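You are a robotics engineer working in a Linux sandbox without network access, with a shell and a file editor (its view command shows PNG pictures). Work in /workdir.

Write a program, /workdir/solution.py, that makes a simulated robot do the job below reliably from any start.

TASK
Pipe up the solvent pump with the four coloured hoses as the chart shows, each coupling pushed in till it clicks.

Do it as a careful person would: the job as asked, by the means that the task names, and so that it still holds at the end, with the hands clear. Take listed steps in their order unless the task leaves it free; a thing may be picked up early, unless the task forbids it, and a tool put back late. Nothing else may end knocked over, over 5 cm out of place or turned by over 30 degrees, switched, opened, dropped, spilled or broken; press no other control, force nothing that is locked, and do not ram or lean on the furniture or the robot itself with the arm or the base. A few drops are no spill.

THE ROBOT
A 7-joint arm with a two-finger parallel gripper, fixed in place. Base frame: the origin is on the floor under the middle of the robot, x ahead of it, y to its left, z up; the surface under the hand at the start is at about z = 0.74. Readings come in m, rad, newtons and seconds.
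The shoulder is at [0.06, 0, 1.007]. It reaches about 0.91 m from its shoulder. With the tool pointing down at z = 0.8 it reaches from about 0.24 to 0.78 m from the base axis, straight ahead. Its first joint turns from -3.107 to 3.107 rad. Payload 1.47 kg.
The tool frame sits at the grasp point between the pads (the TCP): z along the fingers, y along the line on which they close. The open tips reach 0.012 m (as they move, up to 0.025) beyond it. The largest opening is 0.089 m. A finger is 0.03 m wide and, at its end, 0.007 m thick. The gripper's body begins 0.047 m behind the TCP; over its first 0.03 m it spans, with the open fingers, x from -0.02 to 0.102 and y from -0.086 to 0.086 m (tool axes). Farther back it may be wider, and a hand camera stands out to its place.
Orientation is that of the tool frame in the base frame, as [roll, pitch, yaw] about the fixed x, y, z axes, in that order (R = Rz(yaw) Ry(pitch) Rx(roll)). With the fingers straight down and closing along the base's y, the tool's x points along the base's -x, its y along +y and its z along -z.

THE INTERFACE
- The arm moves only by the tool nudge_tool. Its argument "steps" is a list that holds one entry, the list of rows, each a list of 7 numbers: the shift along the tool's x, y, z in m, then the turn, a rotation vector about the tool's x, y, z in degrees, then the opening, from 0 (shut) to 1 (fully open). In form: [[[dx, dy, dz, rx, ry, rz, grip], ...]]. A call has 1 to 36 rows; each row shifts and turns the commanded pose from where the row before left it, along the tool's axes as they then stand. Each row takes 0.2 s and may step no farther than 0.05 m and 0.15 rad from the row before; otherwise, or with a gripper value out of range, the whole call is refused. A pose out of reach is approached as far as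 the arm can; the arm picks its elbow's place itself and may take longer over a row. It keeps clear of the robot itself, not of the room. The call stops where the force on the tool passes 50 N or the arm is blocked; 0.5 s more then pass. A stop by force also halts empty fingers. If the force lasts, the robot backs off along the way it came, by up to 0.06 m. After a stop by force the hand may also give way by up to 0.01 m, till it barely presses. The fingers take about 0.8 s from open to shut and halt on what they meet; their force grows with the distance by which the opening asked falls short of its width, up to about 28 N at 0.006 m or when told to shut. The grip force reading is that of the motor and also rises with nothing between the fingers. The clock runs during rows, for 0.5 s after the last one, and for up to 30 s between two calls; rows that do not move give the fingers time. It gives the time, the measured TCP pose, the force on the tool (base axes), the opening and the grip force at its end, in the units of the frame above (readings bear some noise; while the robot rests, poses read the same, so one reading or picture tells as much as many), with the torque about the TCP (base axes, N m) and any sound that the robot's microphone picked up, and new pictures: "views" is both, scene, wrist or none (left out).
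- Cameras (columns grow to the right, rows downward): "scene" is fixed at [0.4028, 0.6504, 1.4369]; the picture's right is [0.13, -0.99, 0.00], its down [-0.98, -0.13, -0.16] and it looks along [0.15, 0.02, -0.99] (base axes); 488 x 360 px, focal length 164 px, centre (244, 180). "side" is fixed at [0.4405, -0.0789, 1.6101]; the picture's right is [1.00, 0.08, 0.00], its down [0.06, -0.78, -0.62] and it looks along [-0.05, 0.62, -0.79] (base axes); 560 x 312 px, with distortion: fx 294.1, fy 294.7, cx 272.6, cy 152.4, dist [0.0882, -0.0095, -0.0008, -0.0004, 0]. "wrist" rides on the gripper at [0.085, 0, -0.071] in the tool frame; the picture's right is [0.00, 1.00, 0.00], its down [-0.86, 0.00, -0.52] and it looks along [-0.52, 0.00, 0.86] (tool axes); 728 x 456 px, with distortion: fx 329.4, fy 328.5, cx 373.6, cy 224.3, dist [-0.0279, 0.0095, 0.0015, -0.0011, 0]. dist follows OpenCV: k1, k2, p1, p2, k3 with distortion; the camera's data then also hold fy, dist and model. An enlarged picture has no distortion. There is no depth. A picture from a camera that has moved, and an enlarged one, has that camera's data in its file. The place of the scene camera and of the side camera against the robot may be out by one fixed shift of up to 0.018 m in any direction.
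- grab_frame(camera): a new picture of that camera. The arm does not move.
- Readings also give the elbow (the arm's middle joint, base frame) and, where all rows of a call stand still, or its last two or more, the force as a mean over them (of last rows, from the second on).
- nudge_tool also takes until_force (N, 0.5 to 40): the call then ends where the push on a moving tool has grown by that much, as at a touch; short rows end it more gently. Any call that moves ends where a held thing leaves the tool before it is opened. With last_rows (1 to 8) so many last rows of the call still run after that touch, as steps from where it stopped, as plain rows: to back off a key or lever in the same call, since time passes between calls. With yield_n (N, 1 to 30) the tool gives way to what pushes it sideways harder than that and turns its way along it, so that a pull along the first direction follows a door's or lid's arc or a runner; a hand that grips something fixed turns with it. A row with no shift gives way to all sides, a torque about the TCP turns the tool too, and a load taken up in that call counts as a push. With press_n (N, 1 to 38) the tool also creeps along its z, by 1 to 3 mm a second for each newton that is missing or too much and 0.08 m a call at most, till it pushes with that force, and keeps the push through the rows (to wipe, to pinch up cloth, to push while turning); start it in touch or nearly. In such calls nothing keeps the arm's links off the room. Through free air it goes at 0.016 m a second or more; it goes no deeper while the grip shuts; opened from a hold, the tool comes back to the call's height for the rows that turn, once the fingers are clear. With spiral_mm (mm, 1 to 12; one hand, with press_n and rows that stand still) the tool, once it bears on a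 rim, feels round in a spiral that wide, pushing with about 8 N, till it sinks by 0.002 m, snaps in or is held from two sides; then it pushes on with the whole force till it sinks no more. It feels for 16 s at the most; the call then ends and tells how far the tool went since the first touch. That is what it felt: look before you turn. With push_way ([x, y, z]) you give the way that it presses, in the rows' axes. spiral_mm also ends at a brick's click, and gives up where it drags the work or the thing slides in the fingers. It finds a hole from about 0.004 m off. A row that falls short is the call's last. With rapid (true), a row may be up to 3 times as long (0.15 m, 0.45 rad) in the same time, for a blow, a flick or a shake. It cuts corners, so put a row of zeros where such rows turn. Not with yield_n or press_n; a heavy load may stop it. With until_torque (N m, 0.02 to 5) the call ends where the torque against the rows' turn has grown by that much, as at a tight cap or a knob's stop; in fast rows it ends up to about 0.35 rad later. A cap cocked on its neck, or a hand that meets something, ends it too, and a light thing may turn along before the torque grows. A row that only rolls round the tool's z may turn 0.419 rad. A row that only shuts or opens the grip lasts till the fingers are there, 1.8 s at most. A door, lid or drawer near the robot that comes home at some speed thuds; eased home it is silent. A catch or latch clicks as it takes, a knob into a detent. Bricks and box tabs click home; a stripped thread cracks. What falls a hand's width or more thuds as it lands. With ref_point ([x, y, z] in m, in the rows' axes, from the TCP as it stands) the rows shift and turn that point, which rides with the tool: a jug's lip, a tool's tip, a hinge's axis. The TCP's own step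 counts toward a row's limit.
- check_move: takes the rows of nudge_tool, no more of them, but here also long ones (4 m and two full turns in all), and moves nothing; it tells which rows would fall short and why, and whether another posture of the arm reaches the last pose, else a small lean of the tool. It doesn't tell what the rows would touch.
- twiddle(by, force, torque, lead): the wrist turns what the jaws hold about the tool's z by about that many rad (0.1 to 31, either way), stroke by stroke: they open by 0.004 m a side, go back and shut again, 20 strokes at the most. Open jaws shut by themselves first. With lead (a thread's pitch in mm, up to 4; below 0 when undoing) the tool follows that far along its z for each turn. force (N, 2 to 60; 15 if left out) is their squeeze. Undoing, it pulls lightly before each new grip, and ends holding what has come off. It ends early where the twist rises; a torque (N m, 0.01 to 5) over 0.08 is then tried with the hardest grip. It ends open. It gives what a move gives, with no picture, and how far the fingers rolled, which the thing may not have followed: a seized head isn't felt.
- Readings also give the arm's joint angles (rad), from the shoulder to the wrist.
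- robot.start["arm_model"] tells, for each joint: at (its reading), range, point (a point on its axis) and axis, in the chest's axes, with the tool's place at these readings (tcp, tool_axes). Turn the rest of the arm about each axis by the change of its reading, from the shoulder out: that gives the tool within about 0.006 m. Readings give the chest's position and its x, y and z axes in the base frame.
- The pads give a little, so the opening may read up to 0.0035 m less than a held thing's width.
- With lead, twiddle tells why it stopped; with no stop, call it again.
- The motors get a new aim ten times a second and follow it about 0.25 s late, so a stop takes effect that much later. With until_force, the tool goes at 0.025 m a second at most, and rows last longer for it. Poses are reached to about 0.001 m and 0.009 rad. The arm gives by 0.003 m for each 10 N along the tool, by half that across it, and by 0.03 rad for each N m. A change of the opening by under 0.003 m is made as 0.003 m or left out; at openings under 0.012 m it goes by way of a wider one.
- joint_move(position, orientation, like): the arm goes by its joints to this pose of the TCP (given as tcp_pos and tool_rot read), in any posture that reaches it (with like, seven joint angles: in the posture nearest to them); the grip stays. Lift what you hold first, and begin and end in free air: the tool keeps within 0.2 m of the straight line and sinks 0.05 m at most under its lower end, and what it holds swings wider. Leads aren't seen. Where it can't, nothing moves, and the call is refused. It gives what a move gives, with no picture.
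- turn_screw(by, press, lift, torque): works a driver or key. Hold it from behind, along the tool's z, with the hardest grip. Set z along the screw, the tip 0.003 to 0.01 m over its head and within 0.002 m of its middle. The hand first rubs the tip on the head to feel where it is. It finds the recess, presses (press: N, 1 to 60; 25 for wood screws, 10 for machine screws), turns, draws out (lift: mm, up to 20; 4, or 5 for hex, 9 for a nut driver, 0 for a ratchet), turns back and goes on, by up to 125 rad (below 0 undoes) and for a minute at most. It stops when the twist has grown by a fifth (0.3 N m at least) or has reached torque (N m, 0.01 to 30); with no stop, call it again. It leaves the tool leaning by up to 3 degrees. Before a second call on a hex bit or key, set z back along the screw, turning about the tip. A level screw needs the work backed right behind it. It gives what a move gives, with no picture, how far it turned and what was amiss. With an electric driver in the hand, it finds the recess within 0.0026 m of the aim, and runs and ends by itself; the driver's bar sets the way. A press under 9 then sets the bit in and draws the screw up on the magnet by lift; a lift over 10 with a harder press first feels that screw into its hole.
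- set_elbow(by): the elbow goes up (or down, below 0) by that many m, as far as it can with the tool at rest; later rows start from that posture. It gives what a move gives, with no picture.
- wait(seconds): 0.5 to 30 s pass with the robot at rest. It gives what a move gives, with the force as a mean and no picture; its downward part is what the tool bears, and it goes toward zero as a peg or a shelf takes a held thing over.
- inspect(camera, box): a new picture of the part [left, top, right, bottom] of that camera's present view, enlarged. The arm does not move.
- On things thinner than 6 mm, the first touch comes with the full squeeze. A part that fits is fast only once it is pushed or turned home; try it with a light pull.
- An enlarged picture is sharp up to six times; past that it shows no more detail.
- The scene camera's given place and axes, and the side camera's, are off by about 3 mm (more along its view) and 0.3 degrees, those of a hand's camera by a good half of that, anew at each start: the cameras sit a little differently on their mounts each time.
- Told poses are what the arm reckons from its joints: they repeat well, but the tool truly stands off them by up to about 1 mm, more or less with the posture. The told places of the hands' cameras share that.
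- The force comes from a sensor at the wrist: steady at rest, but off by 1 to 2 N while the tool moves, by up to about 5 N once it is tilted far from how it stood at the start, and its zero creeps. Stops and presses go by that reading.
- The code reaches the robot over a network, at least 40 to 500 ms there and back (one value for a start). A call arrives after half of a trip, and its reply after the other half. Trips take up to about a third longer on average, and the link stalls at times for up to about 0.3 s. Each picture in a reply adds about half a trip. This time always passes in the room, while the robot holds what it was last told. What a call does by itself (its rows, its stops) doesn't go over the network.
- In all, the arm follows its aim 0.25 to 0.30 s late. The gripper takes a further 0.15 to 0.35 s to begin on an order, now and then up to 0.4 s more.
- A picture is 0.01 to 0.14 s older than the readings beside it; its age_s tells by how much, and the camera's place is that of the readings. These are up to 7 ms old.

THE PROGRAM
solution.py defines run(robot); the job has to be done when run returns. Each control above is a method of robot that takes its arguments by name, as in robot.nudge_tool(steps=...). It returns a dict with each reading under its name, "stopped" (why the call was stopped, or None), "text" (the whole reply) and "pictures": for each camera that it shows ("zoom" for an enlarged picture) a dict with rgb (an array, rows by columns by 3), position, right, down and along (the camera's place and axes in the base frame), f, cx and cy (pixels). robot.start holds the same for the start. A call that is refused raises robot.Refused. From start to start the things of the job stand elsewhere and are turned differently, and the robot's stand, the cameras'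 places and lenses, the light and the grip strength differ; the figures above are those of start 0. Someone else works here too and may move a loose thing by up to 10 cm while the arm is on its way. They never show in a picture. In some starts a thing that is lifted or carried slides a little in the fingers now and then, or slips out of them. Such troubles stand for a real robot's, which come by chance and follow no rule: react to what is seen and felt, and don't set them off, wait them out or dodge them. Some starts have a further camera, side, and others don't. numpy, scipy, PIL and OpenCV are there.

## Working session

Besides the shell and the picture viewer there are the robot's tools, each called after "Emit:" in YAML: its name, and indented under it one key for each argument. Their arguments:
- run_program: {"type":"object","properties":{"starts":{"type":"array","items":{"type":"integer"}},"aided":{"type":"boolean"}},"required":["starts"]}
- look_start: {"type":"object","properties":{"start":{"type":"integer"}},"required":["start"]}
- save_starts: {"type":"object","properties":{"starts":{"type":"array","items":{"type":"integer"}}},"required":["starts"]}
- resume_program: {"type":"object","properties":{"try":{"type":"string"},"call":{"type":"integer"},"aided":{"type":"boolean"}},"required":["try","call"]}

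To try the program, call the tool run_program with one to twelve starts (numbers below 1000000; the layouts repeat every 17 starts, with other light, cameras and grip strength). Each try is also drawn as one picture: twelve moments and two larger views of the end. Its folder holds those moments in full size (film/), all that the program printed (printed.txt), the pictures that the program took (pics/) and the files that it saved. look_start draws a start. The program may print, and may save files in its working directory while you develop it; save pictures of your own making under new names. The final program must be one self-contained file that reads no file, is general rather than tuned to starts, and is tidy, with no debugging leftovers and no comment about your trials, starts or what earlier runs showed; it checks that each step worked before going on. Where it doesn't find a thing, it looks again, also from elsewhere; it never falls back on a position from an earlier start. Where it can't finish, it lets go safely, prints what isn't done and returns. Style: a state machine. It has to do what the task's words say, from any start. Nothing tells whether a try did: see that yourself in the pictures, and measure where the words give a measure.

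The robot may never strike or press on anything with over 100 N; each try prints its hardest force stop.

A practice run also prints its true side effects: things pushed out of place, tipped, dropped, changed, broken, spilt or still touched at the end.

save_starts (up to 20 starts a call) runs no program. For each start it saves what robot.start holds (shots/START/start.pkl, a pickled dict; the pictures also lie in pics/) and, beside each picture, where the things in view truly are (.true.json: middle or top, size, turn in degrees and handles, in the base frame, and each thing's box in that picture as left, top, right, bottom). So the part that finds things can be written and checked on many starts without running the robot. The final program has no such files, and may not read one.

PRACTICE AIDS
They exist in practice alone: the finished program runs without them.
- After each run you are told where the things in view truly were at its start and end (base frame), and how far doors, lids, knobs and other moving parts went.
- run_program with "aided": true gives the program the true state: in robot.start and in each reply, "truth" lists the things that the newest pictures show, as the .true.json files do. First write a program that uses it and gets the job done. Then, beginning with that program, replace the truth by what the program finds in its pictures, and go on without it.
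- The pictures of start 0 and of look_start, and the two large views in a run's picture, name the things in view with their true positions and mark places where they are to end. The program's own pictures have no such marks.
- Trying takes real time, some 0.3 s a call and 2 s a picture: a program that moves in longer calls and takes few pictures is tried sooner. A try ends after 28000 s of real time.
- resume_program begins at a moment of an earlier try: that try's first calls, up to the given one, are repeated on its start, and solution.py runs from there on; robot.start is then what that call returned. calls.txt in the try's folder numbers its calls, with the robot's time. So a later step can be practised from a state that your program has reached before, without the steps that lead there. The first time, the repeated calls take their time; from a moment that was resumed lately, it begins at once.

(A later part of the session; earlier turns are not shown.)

```bash
cd /workdir && cat parts/p2b_hoses.py parts/p3b_room.py
```

```text
# ---------------------------------------------------------------------------- couplings and hoses

SLEEVE_RADIUS, NIPPLE_RADIUS, HOSE_RADIUS = 0.0078, 0.0036, 0.00245
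CONE_BASE_RADIUS, CONE_END_RADIUS = 0.0045, 0.0034
CONE_END, SLEEVE_REAR, SLEEVE_FRONT, NIPPLE_END = -0.0228, -0.0124, 0.0116, 0.0225
CHAMFER = 0.0006
RESTING_HEIGHT = 0.0075
HOSE_LENGTH = 0.3
ARCH_HEIGHT = 0.085  # a hose that rises higher than this stands in an arch

# weight, and places along and across a coupling where its colour is to be seen (or, below 0, is not)
COUPLING_PATTERN = [(0.6, list(product([-0.009, -0.003, 0.003, 0.009], [-0.005, 0.0, 0.005]))),
                    (-0.3, [(-0.018, 0.0), (0.019, 0.0)]),
                    (-0.8, list(product([-0.008, 0.0, 0.008], [-0.011, 0.011])))]
# ways in which a hose may leave a coupling: along its axis, across it and up
BENDS = np.array([(1.0, 0.0, 0.0)] + [(np.cos(bend), np.sin(bend) * np.cos(roll), np.sin(bend) * np.sin(roll))
                                      for bend, roll in product((0.7, 1.4), np.linspace(-0.6, np.pi + 0.6, 8))])


class Coupling:
    """A coupling's middle and the way its nipple points."""

    def __init__(self, colour, values):
        self.colour, self.values = colour, np.array(values, float)
        self.middle, self.heading, self.pitch = self.values[:3], wrap(values[3]), values[4]
        self.axis = heading_vector(self.heading, self.pitch)
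        self.side = heading_vector(self.heading + np.pi / 2)

    @classmethod
    def seated(cls, colour, row, port, gap=0.0):
        return cls(colour, [*(row.port(port) - (SLEEVE_FRONT + gap) * row.inward), row.heading, 0.0])

    def at(self, along, across=0.0):
        return self.middle + np.multiply.outer(along, self.axis) + np.multiply.outer(across, self.side)

    def balls(self):
        """Balls (middle, radius) that make up its body and the stub of hose behind it."""
        along, radii = np.array([(s, SLEEVE_RADIUS) for s in np.linspace(-0.007, 0.006, 4)]
                                + [(s, NIPPLE_RADIUS) for s in (-0.028, -0.022, -0.017, 0.015, 0.02)]).T
        return np.c_[self.at(along), radii]

    def in_line(self, view, points):
        """Which points that view sees in line with the sleeve."""
        rays = points - view.position
        rays /= np.linalg.norm(rays, axis=1, keepdims=True)
        gaps = np.cross(rays[:, None], self.at(np.linspace(-0.009, 0.009, 4)) - view.position)
        return np.linalg.norm(gaps, axis=2).min(axis=1) < SLEEVE_RADIUS + 0.003

    def outline(self, view, held):
        """The borders of its coloured parts as that view has them. In the fingers, its sides don't count."""
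        sight = view.position - self.middle
        ahead = sight @ self.axis
        near = sight - ahead * self.axis
        graze = np.arccos(SLEEVE_RADIUS / max(np.linalg.norm(near), 0.01))
        near /= np.linalg.norm(near)
        front, rear = ahead > SLEEVE_FRONT, ahead < SLEEVE_REAR
        arc = np.linspace(-1.0, 1.0, 7)
        flanks = np.pi + np.array([-1.0, -0.85, 0.85, 1.0])
        # place along the axis, radius, angles from the near side, way out along the axis (0: sideways), shown
        arcs = [(s, SLEEVE_RADIUS, [-graze, graze], 0, not held) for s in np.linspace(-0.0095, 0.009, 7)] + [
            (SLEEVE_FRONT - CHAMFER, SLEEVE_RADIUS, 0.9 * arc, 1, not front),
            (SLEEVE_FRONT, NIPPLE_RADIUS, 0.6 * arc, 1, front),
            (SLEEVE_FRONT, SLEEVE_RADIUS - CHAMFER, flanks, 1, front),
            (SLEEVE_REAR + CHAMFER / 2, SLEEVE_RADIUS - CHAMFER / 2, arc, -1, not rear),
            (SLEEVE_REAR, CONE_BASE_RADIUS, (1.3 if held else 0.8) * arc, -1, rear),
            (SLEEVE_REAR, SLEEVE_RADIUS - CHAMFER, flanks, -1, rear),
            (CONE_END, HOSE_RADIUS if rear else CONE_END_RADIUS, (1.0 if held else 0.4) * arc[::2], 1, True)]
        along, radius, angle, way, shown = np.array([(s, r, a, w, k) for s, r, angles, w, k in arcs for a in angles]).T
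        radial = np.outer(np.cos(angle), near) + np.outer(np.sin(angle), np.cross(self.axis, near))
        sideways = (way == 0)[:, None]
        return (self.at(along) + radius[:, None] * radial, np.where(sideways, self.axis, np.cross(self.axis, radial)),
                np.where(sideways, radial, np.outer(way, self.axis)), shown > 0)

    def refined(self, views, spread, reaches, held=False):
        """The coupling fitted to these views, and the share of its outline that matched in each."""
        values, shares = fit_outline(lambda trial, view: Coupling(self.colour, trial).outline(view, held), self.values,
                                     spread, [(view, view.tint(self.colour)) for view in views], reaches)
        return Coupling(self.colour, values), shares

    def coloured(self, views, points):
        """The share of each row of points that the views show in its colour."""
        hits = seen = 0.0
        for view in views:
            pixels = view.project(points.reshape(-1, 3))
            shown = sample(view.open, pixels, 0).reshape(points.shape[:-1])
            hits += np.sum(shown * sample(view.mask(self.colour), pixels, 0).reshape(shown.shape), axis=-1)
            seen += np.sum(shown, axis=-1)
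        return (hits + 0.3) / (seen + 1.0)

    def likeness(self, views):
        """1 where the views show sleeve and white ends in their places, with a hose at the rear and nothing else."""
        score = sum(weight * self.coloured(views, self.at(*np.array(places).T)) for weight, places in COUPLING_PATTERN)
        for weight, end in [(0.4, -1), (-0.3, 1)]:
            ways = BENDS @ np.array([end * self.axis, self.side, UP])
            stubs = self.at(end * 0.025) + ways[:, None] * np.array([0.001, 0.004, 0.007, 0.01])[:, None]
            score += weight * self.coloured(views, stubs).max() ** 2
        return score


class Scene:
    """What several views agree on within a box (in the row's axes): the couplings, and points along each hose."""

    def __init__(self, row, views, low, high):
        self.row, self.views = row, views
        grid = np.mgrid[tuple(slice(a, b, 0.0025) for a, b in zip(low, high))]
        points = row.to_base(grid.reshape(3, -1).T)
        coloured = [np.any([view.mask(colour) for colour in HUES], axis=0).astype(np.uint8) for view in views]
        for view, mask in zip(views, coloured):
            bare = view.open * (1 - cv2.dilate(mask, np.ones((3, 3), np.uint8)))
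            points = points[sample(bare, view.project(points), 0) == 0]
        pixels = [view.project(points) for view in views]
        shown = [sample(view.open, p, 0) > 0 for view, p in zip(views, pixels)]
        self.couplings, self.hoses = [], {}
        for colour in HUES:
            hits, girth = [], np.inf
            for view, other, p, seen in zip(views, coloured, pixels, shown):
                own = view.mask(colour).astype(np.uint8)
                mended = cv2.morphologyEx(own, cv2.MORPH_CLOSE, np.ones((7, 7), np.uint8)) * other
                size = sample(cv2.distanceTransform(mended, cv2.DIST_L2, 5), p) - 0.4
                hidden = (sample(other, p, 0) > 0) & (sample(mended, p, 0) == 0)
                hits.append(seen & (sample(own.astype(np.float32), p) > 0.3))
                girth = np.where(seen & ~hidden, np.minimum(girth, size * view.depth(points) / view.focal[0]), girth)
            filled = (np.sum(hits, axis=0) >= np.clip(np.sum(shown, axis=0), 2, 3)) & (girth > 0.0)
            hose, hits = points[filled], np.array(hits)[:, filled]
            for coupling in self.find_couplings(colour, hose, girth[filled]):
                hits &= ~np.array([coupling.in_line(view, hose) for view in views])
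                self.couplings.append(coupling)
            self.hoses[colour] = self.trace(colour, hose[hits.sum(axis=0) >= 2])

    def find_couplings(self, colour, points, girth):
        """Try the places where the hose's colour is as thick as a sleeve."""
        views = [view.only(colour) for view in self.views]
        local = self.row.to_row(points)
        girth = np.where((local[:, 0] < 0.04) & (local[:, 2] > 0.006) & (local[:, 2] < 0.05), girth, 0)
        found = []
        for _ in range(5):
            if not len(girth) or girth.max() < 0.0035:
                break
            around = np.linalg.norm(points - points[np.argmax(girth)], axis=1)
            middle = points[(around < 0.014) & (girth > 0.7 * girth.max())].mean(axis=0)
            girth = np.where(around < 0.018, 0, girth)
            trials = [max((Coupling(colour, [*(middle + shift * heading_vector(heading)), heading, 0.0])
                           for heading in np.radians(np.arange(first, first + 60, 10)) for shift in (-0.004, 0, 0.004)),
                          key=lambda trial: trial.likeness(views)) for first in range(0, 360, 60)]
            fits = []
            for trial in sorted(trials, key=lambda trial: -trial.likeness(views))[:2]:
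                coupling, shares = trial.refined(views, [0.005, 0.005, 0.005, 0.3, 0.2], (0.004, 0.003, 0.002))
                seated = self.row.port_of(coupling) is not None
                fits.append((coupling.likeness(views) + 0.5 * np.sort(shares)[-2:].mean() + 0.3 * seated, coupling))
            found.append(max(fits, key=lambda item: item[0]))
        best = []
        for quality, coupling in sorted(found, key=lambda item: -item[0]):
            if quality > 0.95 and all(np.linalg.norm(coupling.middle - other.middle) > 0.014 for other in best):
                best.append(coupling)
        return best[:2]

    def trace(self, colour, points):
        """Thin the space that a hose fills down to points along its middle, 5 mm or so apart."""
        tree, free, middles = cKDTree(points * [1, 1, 0.4]), np.ones(len(points), bool), np.zeros((0, 3))
        crowds = tree.query_ball_point(tree.data, 0.0045)
        for index in np.argsort([-len(crowd) for crowd in crowds]):
            if free[index] and len(crowds[index]) > 2:
                free[crowds[index]] = False
                middles = np.vstack([middles, points[crowds[index]].mean(axis=0)])
        steps = 0.001 * np.mgrid[-3:4, -3:4, -8:9:2].reshape(3, -1).T
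        near = (middles[:, None] + steps).reshape(-1, 3)
        score = sum(sample(cv2.GaussianBlur(view.mask(colour).astype(np.float32), (0, 0), 1.5), view.project(near))
                    for view in self.views)
        weights = (np.exp(8 * score) * (near[:, 2] > self.row.table + 0.001)).reshape(len(middles), len(steps))
        return middles + weights @ steps / (weights.sum(axis=1, keepdims=True) + 1e-9)

    def add(self, coupling):
        """Take in a coupling that was found otherwise, unless it is known."""
        if all(np.linalg.norm(coupling.middle - other.middle) > 0.01 for other in self.couplings):
            self.couplings.append(coupling)

    def obstacles(self, couplings, colour=None):
        """Balls on these couplings and on all hoses but the one of that colour."""
        return np.vstack([hose_balls(points) for own, points in self.hoses.items() if own != colour]
                         + [coupling.balls() for coupling in couplings])

    def arches(self, colour):
        return np.sum(self.hoses[colour][:, 2] > self.row.table + ARCH_HEIGHT) > 2

    def height_near(self, point):
        """How high above the table the hoses reach round that point."""
        points = np.vstack(list(self.hoses.values()))
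        return np.max(points[np.linalg.norm(points[:, :2] - point[:2], axis=1) < 0.1, 2] - self.row.table, initial=0.0)

    def shows(self, colour, port):
        """How well the views agree that a sleeve of that colour stands in front of the port, from 0 to 1."""
        points = self.row.port(port) - np.outer([0.006, 0.012, 0.018], self.row.inward)
        views = [view.only(colour) for view in self.views]
        shown = np.array([sample(view.open, view.project(points), 0) > 0 for view in views])
        hits = np.array([sample(view.mask(colour), view.project(points), 0) for view in views])
        return (hits[shown].sum() + 1) / (shown.sum() + 1)

    def gap_at(self, colour, port):
        """How far the sleeve in this port stands off the face. Each view measures it against the rings beside it."""
        gaps = []
        for view in self.views:
            row, _ = refine_row(self.row, [view], ports_near(port), [0.002, 0.002, 0.0003, 0.001], (0.003, 0.0015))
            coupling, (share,) = Coupling.seated(colour, row, port, 0.001).refined(
                [view.only(colour)], [0.004, 0.004, 0.0003, 0.03, 0.01], (0.005, 0.003, 0.0015))
            if share > 0.5:
                gaps.append(-row.to_row(coupling.middle)[0] - SLEEVE_FRONT)
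        return np.median(gaps) if len(gaps) > 1 else 0.0

    def lies_under(self, colour, other):
        """Whether the other hose cuts this one in two, in more than one view."""
        votes = 0
        for view in self.views:
            _, pieces = cv2.connectedComponents(view.mask(colour).astype(np.uint8))
            touching = (pieces > 0) & (cv2.dilate(view.mask(other).astype(np.uint8), np.ones((5, 5), np.uint8)) > 0)
            pixels = np.argwhere(touching & (np.bincount(pieces.ravel())[pieces] > 12))
            pairs = pixels[cKDTree(pixels).query_pairs(14, output_type="ndarray")]
            votes += np.any(pieces[pairs[:, 0, 0], pairs[:, 0, 1]] != pieces[pairs[:, 1, 0], pairs[:, 1, 1]])
        return votes >= 2


def hose_balls(points):
    return np.c_[points, np.full(len(points), HOSE_RADIUS)]


def length_along(trace, start):
    """How far along the hose each point of its trace lies from the start; hidden stretches are bridged."""
    points = np.vstack([start, trace])
    steps = np.linalg.norm(points[:, None] - points, axis=2)
    return dijkstra(np.where(steps < 0.012, steps, np.where(steps < 0.04, 1.4 * steps, 0)), indices=0)[1:]
# ---------------------------------------------------------------------------- room for the hand

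TIP = 0.025
FINGER_HALF_WIDTH = 0.015
# how far a finger stands out beyond its pad, by height above the fingertip
FINGER_HEIGHTS, FINGER_BULGE = [0.0, 0.016, 0.017, 0.045, 0.065], [0.008, 0.008, 0.013, 0.018, 0.036]
BLOCK_HEIGHT = 0.066
# the port blocks, the pump and the two bottles, as boxes in the row's axes
APPARATUS = np.array([[[0.0, -0.269, -0.1], [0.052, 0.269, BLOCK_HEIGHT]], [[0.11, -0.19, -0.1], [0.3, 0.19, 0.115]],
                      [[0.098, -0.27, -0.1], [0.3, -0.19, 0.17]], [[0.098, 0.19, -0.1], [0.3, 0.27, 0.17]]])


def finger_corners(opening, side):
    """Corners of one finger and its linkage, in tool axes."""
    tip = 0.012 + (TIP - 0.012) * np.sqrt(max(0.0, 1 - (opening / FULL_OPENING) ** 2))
    return np.array([[x, side * (opening / 2 + y), tip - height] for height, bulge in zip(FINGER_HEIGHTS, FINGER_BULGE)
                     for x in (-FINGER_HALF_WIDTH, FINGER_HALF_WIDTH) for y in (0.0, bulge)])


def finger_room(position, rot, opening, balls):
    """The gap between the balls and all that the fingers sweep in coming down and closing.

    The fingers come down by feel, so they may graze what lies under their tips, and their backs may brush a hose.
    """
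    x, y, z = ((balls[:, :3] - position) @ rot).T
    rooms = []
    for bulge in (np.interp(TIP - z + 0.5 * balls[:, 3], FINGER_HEIGHTS, FINGER_BULGE), FINGER_BULGE[0] - 0.002):
        gaps = np.array([np.abs(x) - FINGER_HALF_WIDTH, np.abs(y) - opening / 2 - bulge, z - TIP + 0.002])
        rooms.append(np.linalg.norm(np.maximum(gaps, 0), axis=0) + np.minimum(gaps.max(axis=0), 0) - balls[:, 3])
    brushing = np.minimum(np.maximum(rooms[0], 0.002 + 0.25 * rooms[0]), rooms[1])
    return np.where(balls[:, 3] > HOSE_RADIUS, rooms[0], brushing).min(initial=0.02)


def apparatus_room(row, position, rot, opening):
    """The gap between the hand and the apparatus."""
    heights = np.arange(0.0, 0.072, 0.003)[:, None]
    finger = np.stack(np.broadcast_arrays(np.linspace(-FINGER_HALF_WIDTH, FINGER_HALF_WIDTH, 7), opening / 2
                                          + np.interp(heights, FINGER_HEIGHTS, FINGER_BULGE), TIP - heights), axis=2)
    knuckles = np.mgrid[-0.015:0.016:0.01, -0.063:0.064:0.0105, -0.03:0:1].reshape(3, -1).T
    body = np.mgrid[-0.02:0.103:0.02, -0.07:0.071:0.02, -0.047:0:1].reshape(3, -1).T
    points = np.vstack([finger.reshape(-1, 3), finger.reshape(-1, 3) * [1, -1, 1], knuckles, body])
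    points = row.to_row(position + points @ rot.T)
    return min(np.maximum(low - points, points - high).max(axis=1).min() for low, high in APPARATUS)
```

```bash
cd /workdir && cat parts/p3c_plan.py parts/p3_arm.py
```

```text
# ---------------------------------------------------------------------------- where to take hold

HOLD = np.array([-0.007, 0.0, 0.0185])  # where a coupling's middle is to sit, in tool axes
HOSE_OPENING, SLEEVE_OPENING = 0.02, 0.024
# ways to take a hose: the opening, how far the hand is turned off the hose's run, and how unsure such a grip is
HOSE_GRIPS = [(HOSE_OPENING, 0.0, 0.0), (HOSE_OPENING, 0.2, 0.4), (HOSE_OPENING, -0.2, 0.4), (0.013, 0.0, 1.2),
              (0.037, 0.55, 1.5), (0.037, -0.55, 1.5)]
CARRY_HEIGHT, TRAVEL_HEIGHT, HANG_HEIGHT = 0.08, 0.27, 0.37
# where the hand ends laying a hose down, and where its free coupling then rests: out from the port and to the side
LANDINGS = [((0.107, -0.01), (0.075, 0.123)), ((0.1, 0.03), (0.095, 0.15)), ((0.148, 0.02), (0.122, 0.144)),
            ((0.185, 0.01), (0.152, 0.15))]
ARCH_LANDING = (0.064, 0.13)  # an arch is stiff, and its free coupling comes along to the ports
# places along and across a coupling that have to be clear for the fingers to take it
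FOOTPRINT = np.array(list(product([-0.022, -0.007, 0.008, 0.02], [-0.012, 0.0, 0.012]))).T

# a way to take hold of a hose, and how easy that is
Hold = namedtuple("Hold", "ease position rot opening")


def heading_of(rot):
    return np.arctan2(rot[1, 1], rot[0, 1]) - np.pi / 2


def at_height(row, point, height):
    return np.array([point[0], point[1], row.table + height])


def neighbours(scene, coupling):
    """Balls on all that lies round this coupling of the scene, but for its own hose right behind it or in an arch."""
    trace = scene.hoses[coupling.colour]
    offsets = trace - coupling.middle
    behind = (offsets @ coupling.axis < CONE_END) & (np.linalg.norm(np.cross(offsets, coupling.axis), axis=1) < 0.005)
    counts = ~behind & (offsets[:, 2] < 0.025) & (not scene.arches(coupling.colour))
    balls = np.vstack([scene.obstacles([other for other in scene.couplings if other is not coupling], coupling.colour),
                       hose_balls(trace[counts])])
    return balls[np.linalg.norm(balls[:, :2] - coupling.middle[:2], axis=1) < 0.08]


def sleeve_grasp(scene, coupling, seen):
    """(room, pose, opening) for the sleeve of the scene's coupling, now seen there.

    The grip is deep and the opening wide where they can be; a shallow grip passes over a hose on the table.
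    """
    row, balls = scene.row, neighbours(scene, coupling)
    grasps = []
    for tilt in {np.clip(seen.pitch, -0.4, 0.3), np.clip(0.0, seen.pitch - 0.03, seen.pitch + 0.2)}:
        rot = hand(seen.heading, tilt)
        for shallow, opening in product((0.0, 0.002, 0.004), (0.032, 0.027, 0.022)):
            position = seen.middle - rot @ (HOLD + [0, 0, shallow])
            lowest = (position + finger_corners(2 * SLEEVE_RADIUS, 1) @ rot.T)[:, 2].min()
            position = position + max(0.0, row.table + 0.0007 - lowest) * UP
            room = min(finger_room(position, rot, opening, balls), apparatus_room(row, position, rot, opening))
            merit = min(room, 0.003) + 0.1 * opening - 0.3 * shallow - 0.01 * abs(tilt - seen.pitch)
            grasps.append((merit, room, (position, rot), opening))
    return max(grasps, key=lambda grasp: grasp[0])[1:]


def holds_at(row, point, heading, balls, grips, hose=np.zeros((0, 3))):
    """Holds across something that lies at the point and runs that way, where there is room for the fingers.

    The hose that is to be taken may pass between the fingers, but not under them.
    """
    inward, _, height = row.to_row(point)
    floor = BLOCK_HEIGHT + 0.0005 if inward > -FINGER_HALF_WIDTH and height > BLOCK_HEIGHT - 0.002 else 0.0
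    position = at_height(row, point, max(floor, height - 0.007) + TIP)
    cramped = 200 * max(0.0, LEAST_REACH - np.linalg.norm(position[:2]))
    for (opening, skew, doubt), flip in product(grips, (0.0, np.pi)):
        rot = hand(heading + flip + skew)
        x, y, _ = np.abs((hose - position) @ rot).T
        under = hose[(x < FINGER_HALF_WIDTH + 0.005) & (y > max(opening / 2 - 0.0035, 0.0055))]
        room = finger_room(position - 0.002 * UP, rot, opening, np.vstack([balls, hose_balls(under)]))
        if room > 0 and (room := min(room, apparatus_room(row, position, rot, opening))) > 0:
            yield Hold(min(room / 0.004, 2) - cramped - doubt, position, rot, opening)


def hose_holds(scene, colour):
    """(index among its points, hold) for the straight, level stretches of the hose."""
    row, trace, others = scene.row, scene.hoses[colour], scene.obstacles(scene.couplings, colour)
    for index, point in enumerate(trace):
        near = trace[np.linalg.norm(trace - point, axis=1) < 0.017]
        if len(near) < 4:
            continue
        middle = near.mean(axis=0)
        _, spreads, (way, _, _) = np.linalg.svd(near - middle)
        if spreads[1] > 0.35 * spreads[0] or abs(way[2]) > 0.5:
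            continue
        middle += way * (way @ (point - middle))
        strands = trace[(np.linalg.norm(np.cross(trace - middle, way), axis=1) > 0.009)
                        & (np.abs((trace - middle) @ way) < FINGER_HALF_WIDTH)]
        balls = np.vstack([others, hose_balls(strands)])
        balls = balls[np.linalg.norm(balls[:, :3] - middle, axis=1) < 0.08]
        for hold in holds_at(row, middle, np.arctan2(way[1], way[0]), balls, HOSE_GRIPS, trace):
            yield index, hold


def clearance(scene, points, colour):
    """How far, seen from above, the points lie from the ports and from the hoses of other colours, up to 0.03.

    A hose that lies flat on the table is less in the way than one that hangs above it.
    """
    balls = np.vstack([scene.obstacles([c for c in scene.couplings if c.colour != colour], colour), np.zeros(4)])
    tree = cKDTree(np.c_[balls[:, :2], 0.01 * (balls[:, 2] < scene.row.table + 0.005)])
    return np.minimum(tree.query(points * [1, 1, 0])[0], np.minimum(-scene.row.to_row(points)[..., 0] - 0.01, 0.03))


def resting_place(scene, colour, port, side, out, aside):
    """(clearance, coupling) for the free end of a hose that bends to that side of its port and comes to rest there."""
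    row, left = scene.row, PORT_OFFSETS[port] + side * aside
    coupling = Coupling(colour, [*row.to_base([-out, left, RESTING_HEIGHT]),
                                 row.heading + side * (6 * (out + aside) - 0.8), 0.0])
    gaps = clearance(scene, coupling.at(*FOOTPRINT), colour)
    return (2 * gaps.min() + gaps.mean()) / 3 - max(0.0, abs(left) - 0.275), coupling


def plan_landing(scene, colour, port, side):
    """For a hose that hangs from the hand and bends to that side: (clearance, poses) that lay it down by the port.

    The hose springs into its bend as it comes down, and the hand gives way to that. Where the hand does so decides
    where the free coupling comes to rest, and that place is chosen to be clear.
    """
    merits = [resting_place(scene, colour, port, side, *place)[0] - 0.03 * place[0] for _, place in LANDINGS]
    out, aside = LANDINGS[np.argmax(merits)][0]
    way = [(0.085, 0.06, HANG_HEIGHT), (0.085, 0.06, 0.29), (0.065, 0.033, 0.22), (0.03, 0.005, 0.17), (0, 0, 0.12)]
    return max(merits), [(scene.row.to_base([ahead - out, PORT_OFFSETS[port] + side * (aside + more), height]),
                          hand(scene.row.heading)) for ahead, more, height in way]


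def plan_pull(scene, coupling, port, side, troubles):
    """(hold, poses) that take a hemmed-in coupling by its nose or by its hose and lay it in the clear, or None.

    The hose's other end is in the port, and it is to bend to that side.
    """
    row, colour = scene.row, coupling.colour
    lengths = length_along(scene.hoses[colour], coupling.at(CONE_END))
    holds = [(lengths[index], hold) for index, hold in hose_holds(scene, colour) if lengths[index] < 0.2]
    if coupling in scene.couplings:
        holds += [(0.0, hold) for hold in holds_at(row, coupling.at(0.014), coupling.heading,
                                                   neighbours(scene, coupling), [(SLEEVE_OPENING, 0.0, 0.0)])]
    holds = [(max(length - 0.025, 0.0) / 0.02 - hold.ease + 2 * troubles(hold.position)
              + 0.2 * abs(wrap(heading_of(hold.rot) - row.heading)), length, hold)
             for length, hold in holds if troubles(hold.position) < 3]
    if not holds:
        return None
    _, length, hold = min(holds, key=lambda item: item[0])
    position, rot = hold.position, hold.rot
    places = [resting_place(scene, colour, port, side, out, aside)
              for out, aside in product(np.arange(0.06, 0.161, 0.0125), np.arange(0.12, 0.186, 0.0125))
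              if aside > 0.095 + 0.3 * out]
    shifts = np.array([np.linalg.norm(place.middle - coupling.middle) for _, place in places])
    goal = places[np.argmax(np.array([gap for gap, _ in places]) - 0.05 * shifts - (shifts < 0.025))][1]
    # a hose that stands up is stiff: the hand neither twists it nor presses it down
    standing = position[2] > row.table + 0.06
    swing = turn(wrap(goal.heading - coupling.heading) * (not standing) * UP)
    place = at_height(row, goal.middle + swing @ (position - coupling.middle), 0.0)
    back = -row.inward if standing else position - coupling.middle if length else -coupling.axis
    drawn = position + 0.025 * back * [1, 1, 0] / np.linalg.norm(back[:2]) + 0.012 * UP
    if apparatus_room(row, drawn, rot, 0.016) < 0.002:
        drawn = position + 0.012 * UP
    resting = position[2] - row.table if standing else TIP + 0.004
    height = max(CARRY_HEIGHT + 0.3 * length, resting + 0.04)
    path = [(drawn, rot), (at_height(row, drawn, height), rot), (place + height * UP, swing @ rot),
            (place + resting * UP, swing @ rot)]
    anchor = row.port(port) - (SLEEVE_FRONT - CONE_END) * row.inward
    reach = max(HOSE_LENGTH - length - 0.04, np.linalg.norm(position - anchor))
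    return hold, [(anchor + (point - anchor) * min(1.0, reach / np.linalg.norm(point - anchor)), axes)
                  for point, axes in path]


def plan_fetch(scene, source, colour, lefts, troubles):
    """(hold, poses) that lift a loose hose by its bend, as source shows it, and lay it at one of lefts; or None."""
    row, trace = scene.row, source.hoses[colour]
    local = row.to_row(trace)
    couplings = [coupling for coupling in source.couplings if coupling.colour == colour]
    # the bend is the part farthest from the couplings; where they don't show, the most outward and highest part
    bend = 2 * local[:, 2] - local[:, 0]
    if len(couplings) == 2:
        bend = np.min([np.linalg.norm(trace - coupling.middle, axis=1) for coupling in couplings], axis=0)
    holds = [(3 * troubles(hold.position) - 60 * bend[index] - hold.ease, hold)
             for index, hold in hose_holds(source, colour) if troubles(hold.position) < 3]
    if not holds:
        return None
    hold = min(holds, key=lambda item: item[0])[1]
    position, rot = hold.position, hold.rot
    ends = [coupling.middle for coupling in couplings]
    legs = (np.mean(ends if len(ends) == 2 else trace, axis=0) - position) * [1, 1, 0] + 0.02 * row.inward
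    legs += 0.03 * rot[:, 1] * np.sign(legs @ rot[:, 1])
    legs /= np.linalg.norm(legs)
    level = turn(wrap(row.heading - np.arctan2(legs[1], legs[0])) * UP) @ rot
    height = position[2] - row.table
    places = np.array(list(product(np.arange(-0.09, -0.045, 0.01), lefts, [0.0])))
    spots = np.array([list(product([-0.025, -0.01, 0.01], side * np.array([0.045, 0.06, 0.075]), [0.0]))
                      for side in (1, -1)])
    gaps = clearance(scene, row.to_base(places[:, None, None] + spots), colour)
    merits = (gaps.mean(axis=2) + gaps.min(axis=2)).sum(axis=1) + gaps.min(axis=2).max(axis=1)
    inward, left, _ = places[np.argmax(merits - 0.05 * np.abs(places[:, 1]))]
    if height > ARCH_HEIGHT:
        # a hose that stands up in an arch keeps that shape, and is set down as it stood
        drawn, laying = position + 0.02 * UP, [(-0.04, 0.33), (-0.04, height + 0.02), (-0.04, height)]
    else:
        others = scene.obstacles([other for other in scene.couplings if other.colour != colour], colour)
        clear = all(finger_room(position + way * (UP - legs), rot, 0.005, others) > 0 for way in (0.01, 0.02, 0.035))
        drawn = position + 0.05 * UP - 0.05 * clear * legs
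        laying = [(0.0, 0.33), (0.0, 0.2), (-0.05, 0.17), (-0.11, 0.11), (-0.13, 0.06), (-0.135, TIP + 0.004)]
    return hold, [(drawn, rot), (at_height(row, drawn, 0.33), rot)] + [
        (row.to_base([inward + back, left, up]), level) for back, up in laying]


def plan_rake(scene, colour):
    """Where the shut fingers can come down between the blocks and the bend of a hose close to them, or None."""
    row, local = scene.row, scene.row.to_row(scene.hoses[colour])
    inward, left, _ = local[local[:, 0] < local[:, 0].min() + 0.003].mean(axis=0)
    position = row.to_base([min(inward + 0.024, -0.001 - FINGER_HALF_WIDTH), left, TIP + 0.001])
    room = finger_room(position, hand(row.heading), 0.0, scene.obstacles(scene.couplings))
    return position if -0.075 < inward < -0.03 and room > -0.001 else None

# ---------------------------------------------------------------------------- the arm

FULL_OPENING = 0.0887
LEAST_REACH = 0.29


class Kinematics:
    """The arm's chain, for choosing a posture that keeps every joint off its limits."""

    def __init__(self, start):
        model = start["arm_model"]
        chest, axes = np.array(start["chest position"]), np.array(start["chest axes"])
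        self.zero = np.array(model["at"])
        self.low, self.high = np.array(model["range"]).T
        # with the upper arm sunk below level, the forearm comes too near the robot's own stand
        self.low[1], self.high[1] = -1.65, 1.65
        self.points = chest + np.array(model["point"]) @ axes
        self.axes = np.array(model["axis"]) @ axes
        self.axes /= np.linalg.norm(self.axes, axis=1, keepdims=True)
        self.tcp = chest + np.array(model["tcp"]) @ axes
        self.tool = Rotation.from_matrix((np.array(model["tool_axes"]) @ axes).T).as_matrix()

    def forward(self, joints):
        """The tool's position and axes, and the Jacobian."""
        turns = Rotation.from_rotvec(self.axes * (joints - self.zero)[:, None]).as_matrix()
        rot, shift, points, axes = np.eye(3), np.zeros(3), [], []
        for point, axis, own in zip(self.points, self.axes, turns):
            points.append(rot @ point + shift)
            axes.append(rot @ axis)
            rot = rot @ own
            shift = points[-1] - rot @ point
        position, axes = rot @ self.tcp + shift, np.array(axes)
        return position, rot @ self.tool, np.vstack([np.cross(axes, position - np.array(points)).T, axes.T])

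    def solve(self, joints, position, rot, rounds=30):
        """Joint angles near the given ones that reach the pose, limits aside; None if out of reach."""
        joints = joints.copy()
        for _ in range(rounds):
            at, axes, jacobian = self.forward(joints)
            error = np.r_[position - at, turn_between(axes, rot)]
            if np.abs(error).max() < 5e-4:
                return joints
            step = jacobian.T @ np.linalg.solve(jacobian @ jacobian.T + 1e-4 * np.eye(6), error)
            joints += step * min(1.0, 0.4 / np.abs(step).max())
        return None

    def shifted(self, joints, position):
        """Joint angles near the given ones that bring the tool to the position, whichever way it then points."""
        for _ in range(6):
            at, _, jacobian = self.forward(joints)
            joints = np.clip(joints + np.linalg.pinv(jacobian[:3], 0.05) @ (position - at), self.low, self.high)
        return joints

    def within_reach(self, position, rot):
        """That pose, moved away from the robot or towards it as far as the arm's reach demands."""
        outward = position * [1, 1, 0] / np.linalg.norm(position[:2])
        position = position + max(0.0, LEAST_REACH - position @ outward) * outward
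        while position @ outward > 0.45 and next(self.postures(position + 0.02 * outward, rot), None) is None:
            position = position - 0.02 * outward
        return position, rot

    def margin(self, joints, poses):
        """The least distance from a joint limit while the tool goes through the poses."""
        least = np.minimum(joints - self.low, self.high - joints).min()
        for (p0, r0), (p1, r1) in zip(poses, poses[1:]):
            swing = turn_between(r0, r1)
            count = int(max(np.linalg.norm(p1 - p0) / 0.08, np.linalg.norm(swing) / 0.5)) + 1
            for share in np.arange(1, count + 1) / count:
                joints = self.solve(joints, p0 + share * (p1 - p0), turn(share * swing) @ r0, 12)
                if joints is None:
                    return -np.inf
                least = min(least, np.minimum(joints - self.low, self.high - joints).min())
        return least

    def postures(self, position, rot):
        """Postures that reach the pose, from the elbow upright to the elbow swung out."""
        bearing = np.arctan2(position[1], position[0] - self.points[0][0])
        for lean, swing in [(0.2, 0.0), (0.4, 0.7), (0.7, 1.0), (1.0, 1.2), (1.3, 1.3)]:
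            for side in (1, -1) if swing else (1,):
                seed = np.array([bearing + side * swing, lean, -side * swing * 1.4, 2.0, side * lean * swing, 0.9, 0.0])
                seed[6] = wrap(np.dot(turn_between(self.forward(seed)[1], rot), rot[:, 2]))
                joints = self.solve(seed, position, rot)
                if joints is not None:
                    joints[6] = wrap(joints[6])
                    yield joints

    def best_posture(self, poses):
        """(margin, joints) for going through the poses."""
        best = (-np.inf, None)
        for joints in self.postures(*poses[0]):
            if best[0] > 0.2:
                break
            margin = self.margin(joints, poses)
            if margin > best[0]:
                best = (margin, joints)
        return best


class Arm:
    """Moves the tool to poses in the base frame and keeps the latest readings."""

    def __init__(self, robot):
        self.robot = robot
        self.chain = Kinematics(robot.start)
        self.sounds = Counter()
        self.take(robot.start)
        self.aim, self.aim_rot = self.position, self.rot
        self.grip = min(1.0, self.opening / FULL_OPENING)

    def take(self, reply):
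        self.reply = reply
        self.position = np.array(reply["tcp_pos"], float)
        self.rot = Rotation.from_euler("xyz", reply["tool_rot"]).as_matrix()
        self.force = np.array(reply.get("mean force", reply["wrist_force"]), float)
        self.opening = float(reply["opening"])
        self.joints = np.array(reply["joint angles"], float)
        self.sounds.update(sound for sound in ("snap", "pop") if sound in str(reply.get("heard")))

    def move(self, *poses, opening=None, step=0.04, rest=0, loaded=False, retries=3, **options):
        """Go in straight lines through the poses (position, axes). True if the last one was reached.

        With loaded, the tool is expected to give way, and its aim is not reset to where it stands.
        If the arm is blocked by the robot's own stand, it raises its elbow and goes on.
        """
        if opening is not None:
            self.grip = float(np.clip(opening / FULL_OPENING, 0.0, 1.0))
        rows, position, rot = [], self.aim, self.aim_rot
        for goal, goal_rot in poses:
            swing = turn_between(rot, goal_rot)
            count = int(max(np.linalg.norm(goal - position) / step, np.linalg.norm(swing) / 0.13)) + 1
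            for _ in range(count):
                rows.append([*(rot.T @ (goal - position) / count), *np.degrees(rot.T @ swing / count), self.grip])
                rot = turn(swing / count) @ rot
            position, rot = np.array(goal, float), goal_rot
        rows += [[0.0] * 6 + [self.grip]] * rest
        for first in range(0, len(rows), 36):
            self.take(self.robot.nudge_tool(steps=[np.array(rows[first:first + 36]).tolist()], **options))
            if self.reply["stopped"]:
                break
        self.aim, self.aim_rot = position, rot
        astray = (np.linalg.norm(self.position - position) > 0.003
                  or np.linalg.norm(turn_between(self.rot, rot)) > 0.025)
        if self.reply["stopped"] or (astray and not loaded):
            self.aim, self.aim_rot = self.position, self.rot
            if retries and "blocked" in str(self.reply["stopped"]):
                self.take(self.robot.set_elbow(by=0.1))
                return self.move(*poses, step=step, rest=rest, loaded=loaded, retries=retries - 1, **options)
            return False
        return True

    def set_opening(self, opening, loaded=False):
        self.move(opening=opening, rest=3, loaded=loaded)

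    def venture(self, poses, force):
        """Take what is held through the poses by feel. If it catches, go back the same way and return False."""
        way = [(self.aim, self.aim_rot)]
        for pose in poses:
            self.move(pose, step=0.02, until_force=force)
            if self.reply["stopped"]:
                if self.opening > 0.0008:
                    self.move(*way[:0:-1], (way[0][0] + 0.003 * UP, way[0][1]), step=0.02, until_force=5)
                return False
            way.append(pose)
        return True

    def change_posture(self, joints):
        """Go by the joints to that posture, in short steps that keep the tool near the straight line."""
        chain, start, origin = self.chain, self.joints, self.position
        goal = chain.forward(joints)[0]
        count = int(np.abs(joints - start)[:6].max() / 0.8) + 1
        for share in np.arange(1, count + 1) / count:
            like = chain.shifted(start + share * (joints - start), origin + share * (goal - origin))
            position, rot, _ = chain.forward(like)
            try:
                self.take(self.robot.joint_move(position=position.tolist(), like=like.tolist(),
                                                orientation=Rotation.from_matrix(rot).as_euler("xyz").tolist()))
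            except self.robot.Refused:
                return False
            self.aim, self.aim_rot = self.position, self.rot
            if self.reply["stopped"]:
                return False
        return True
```

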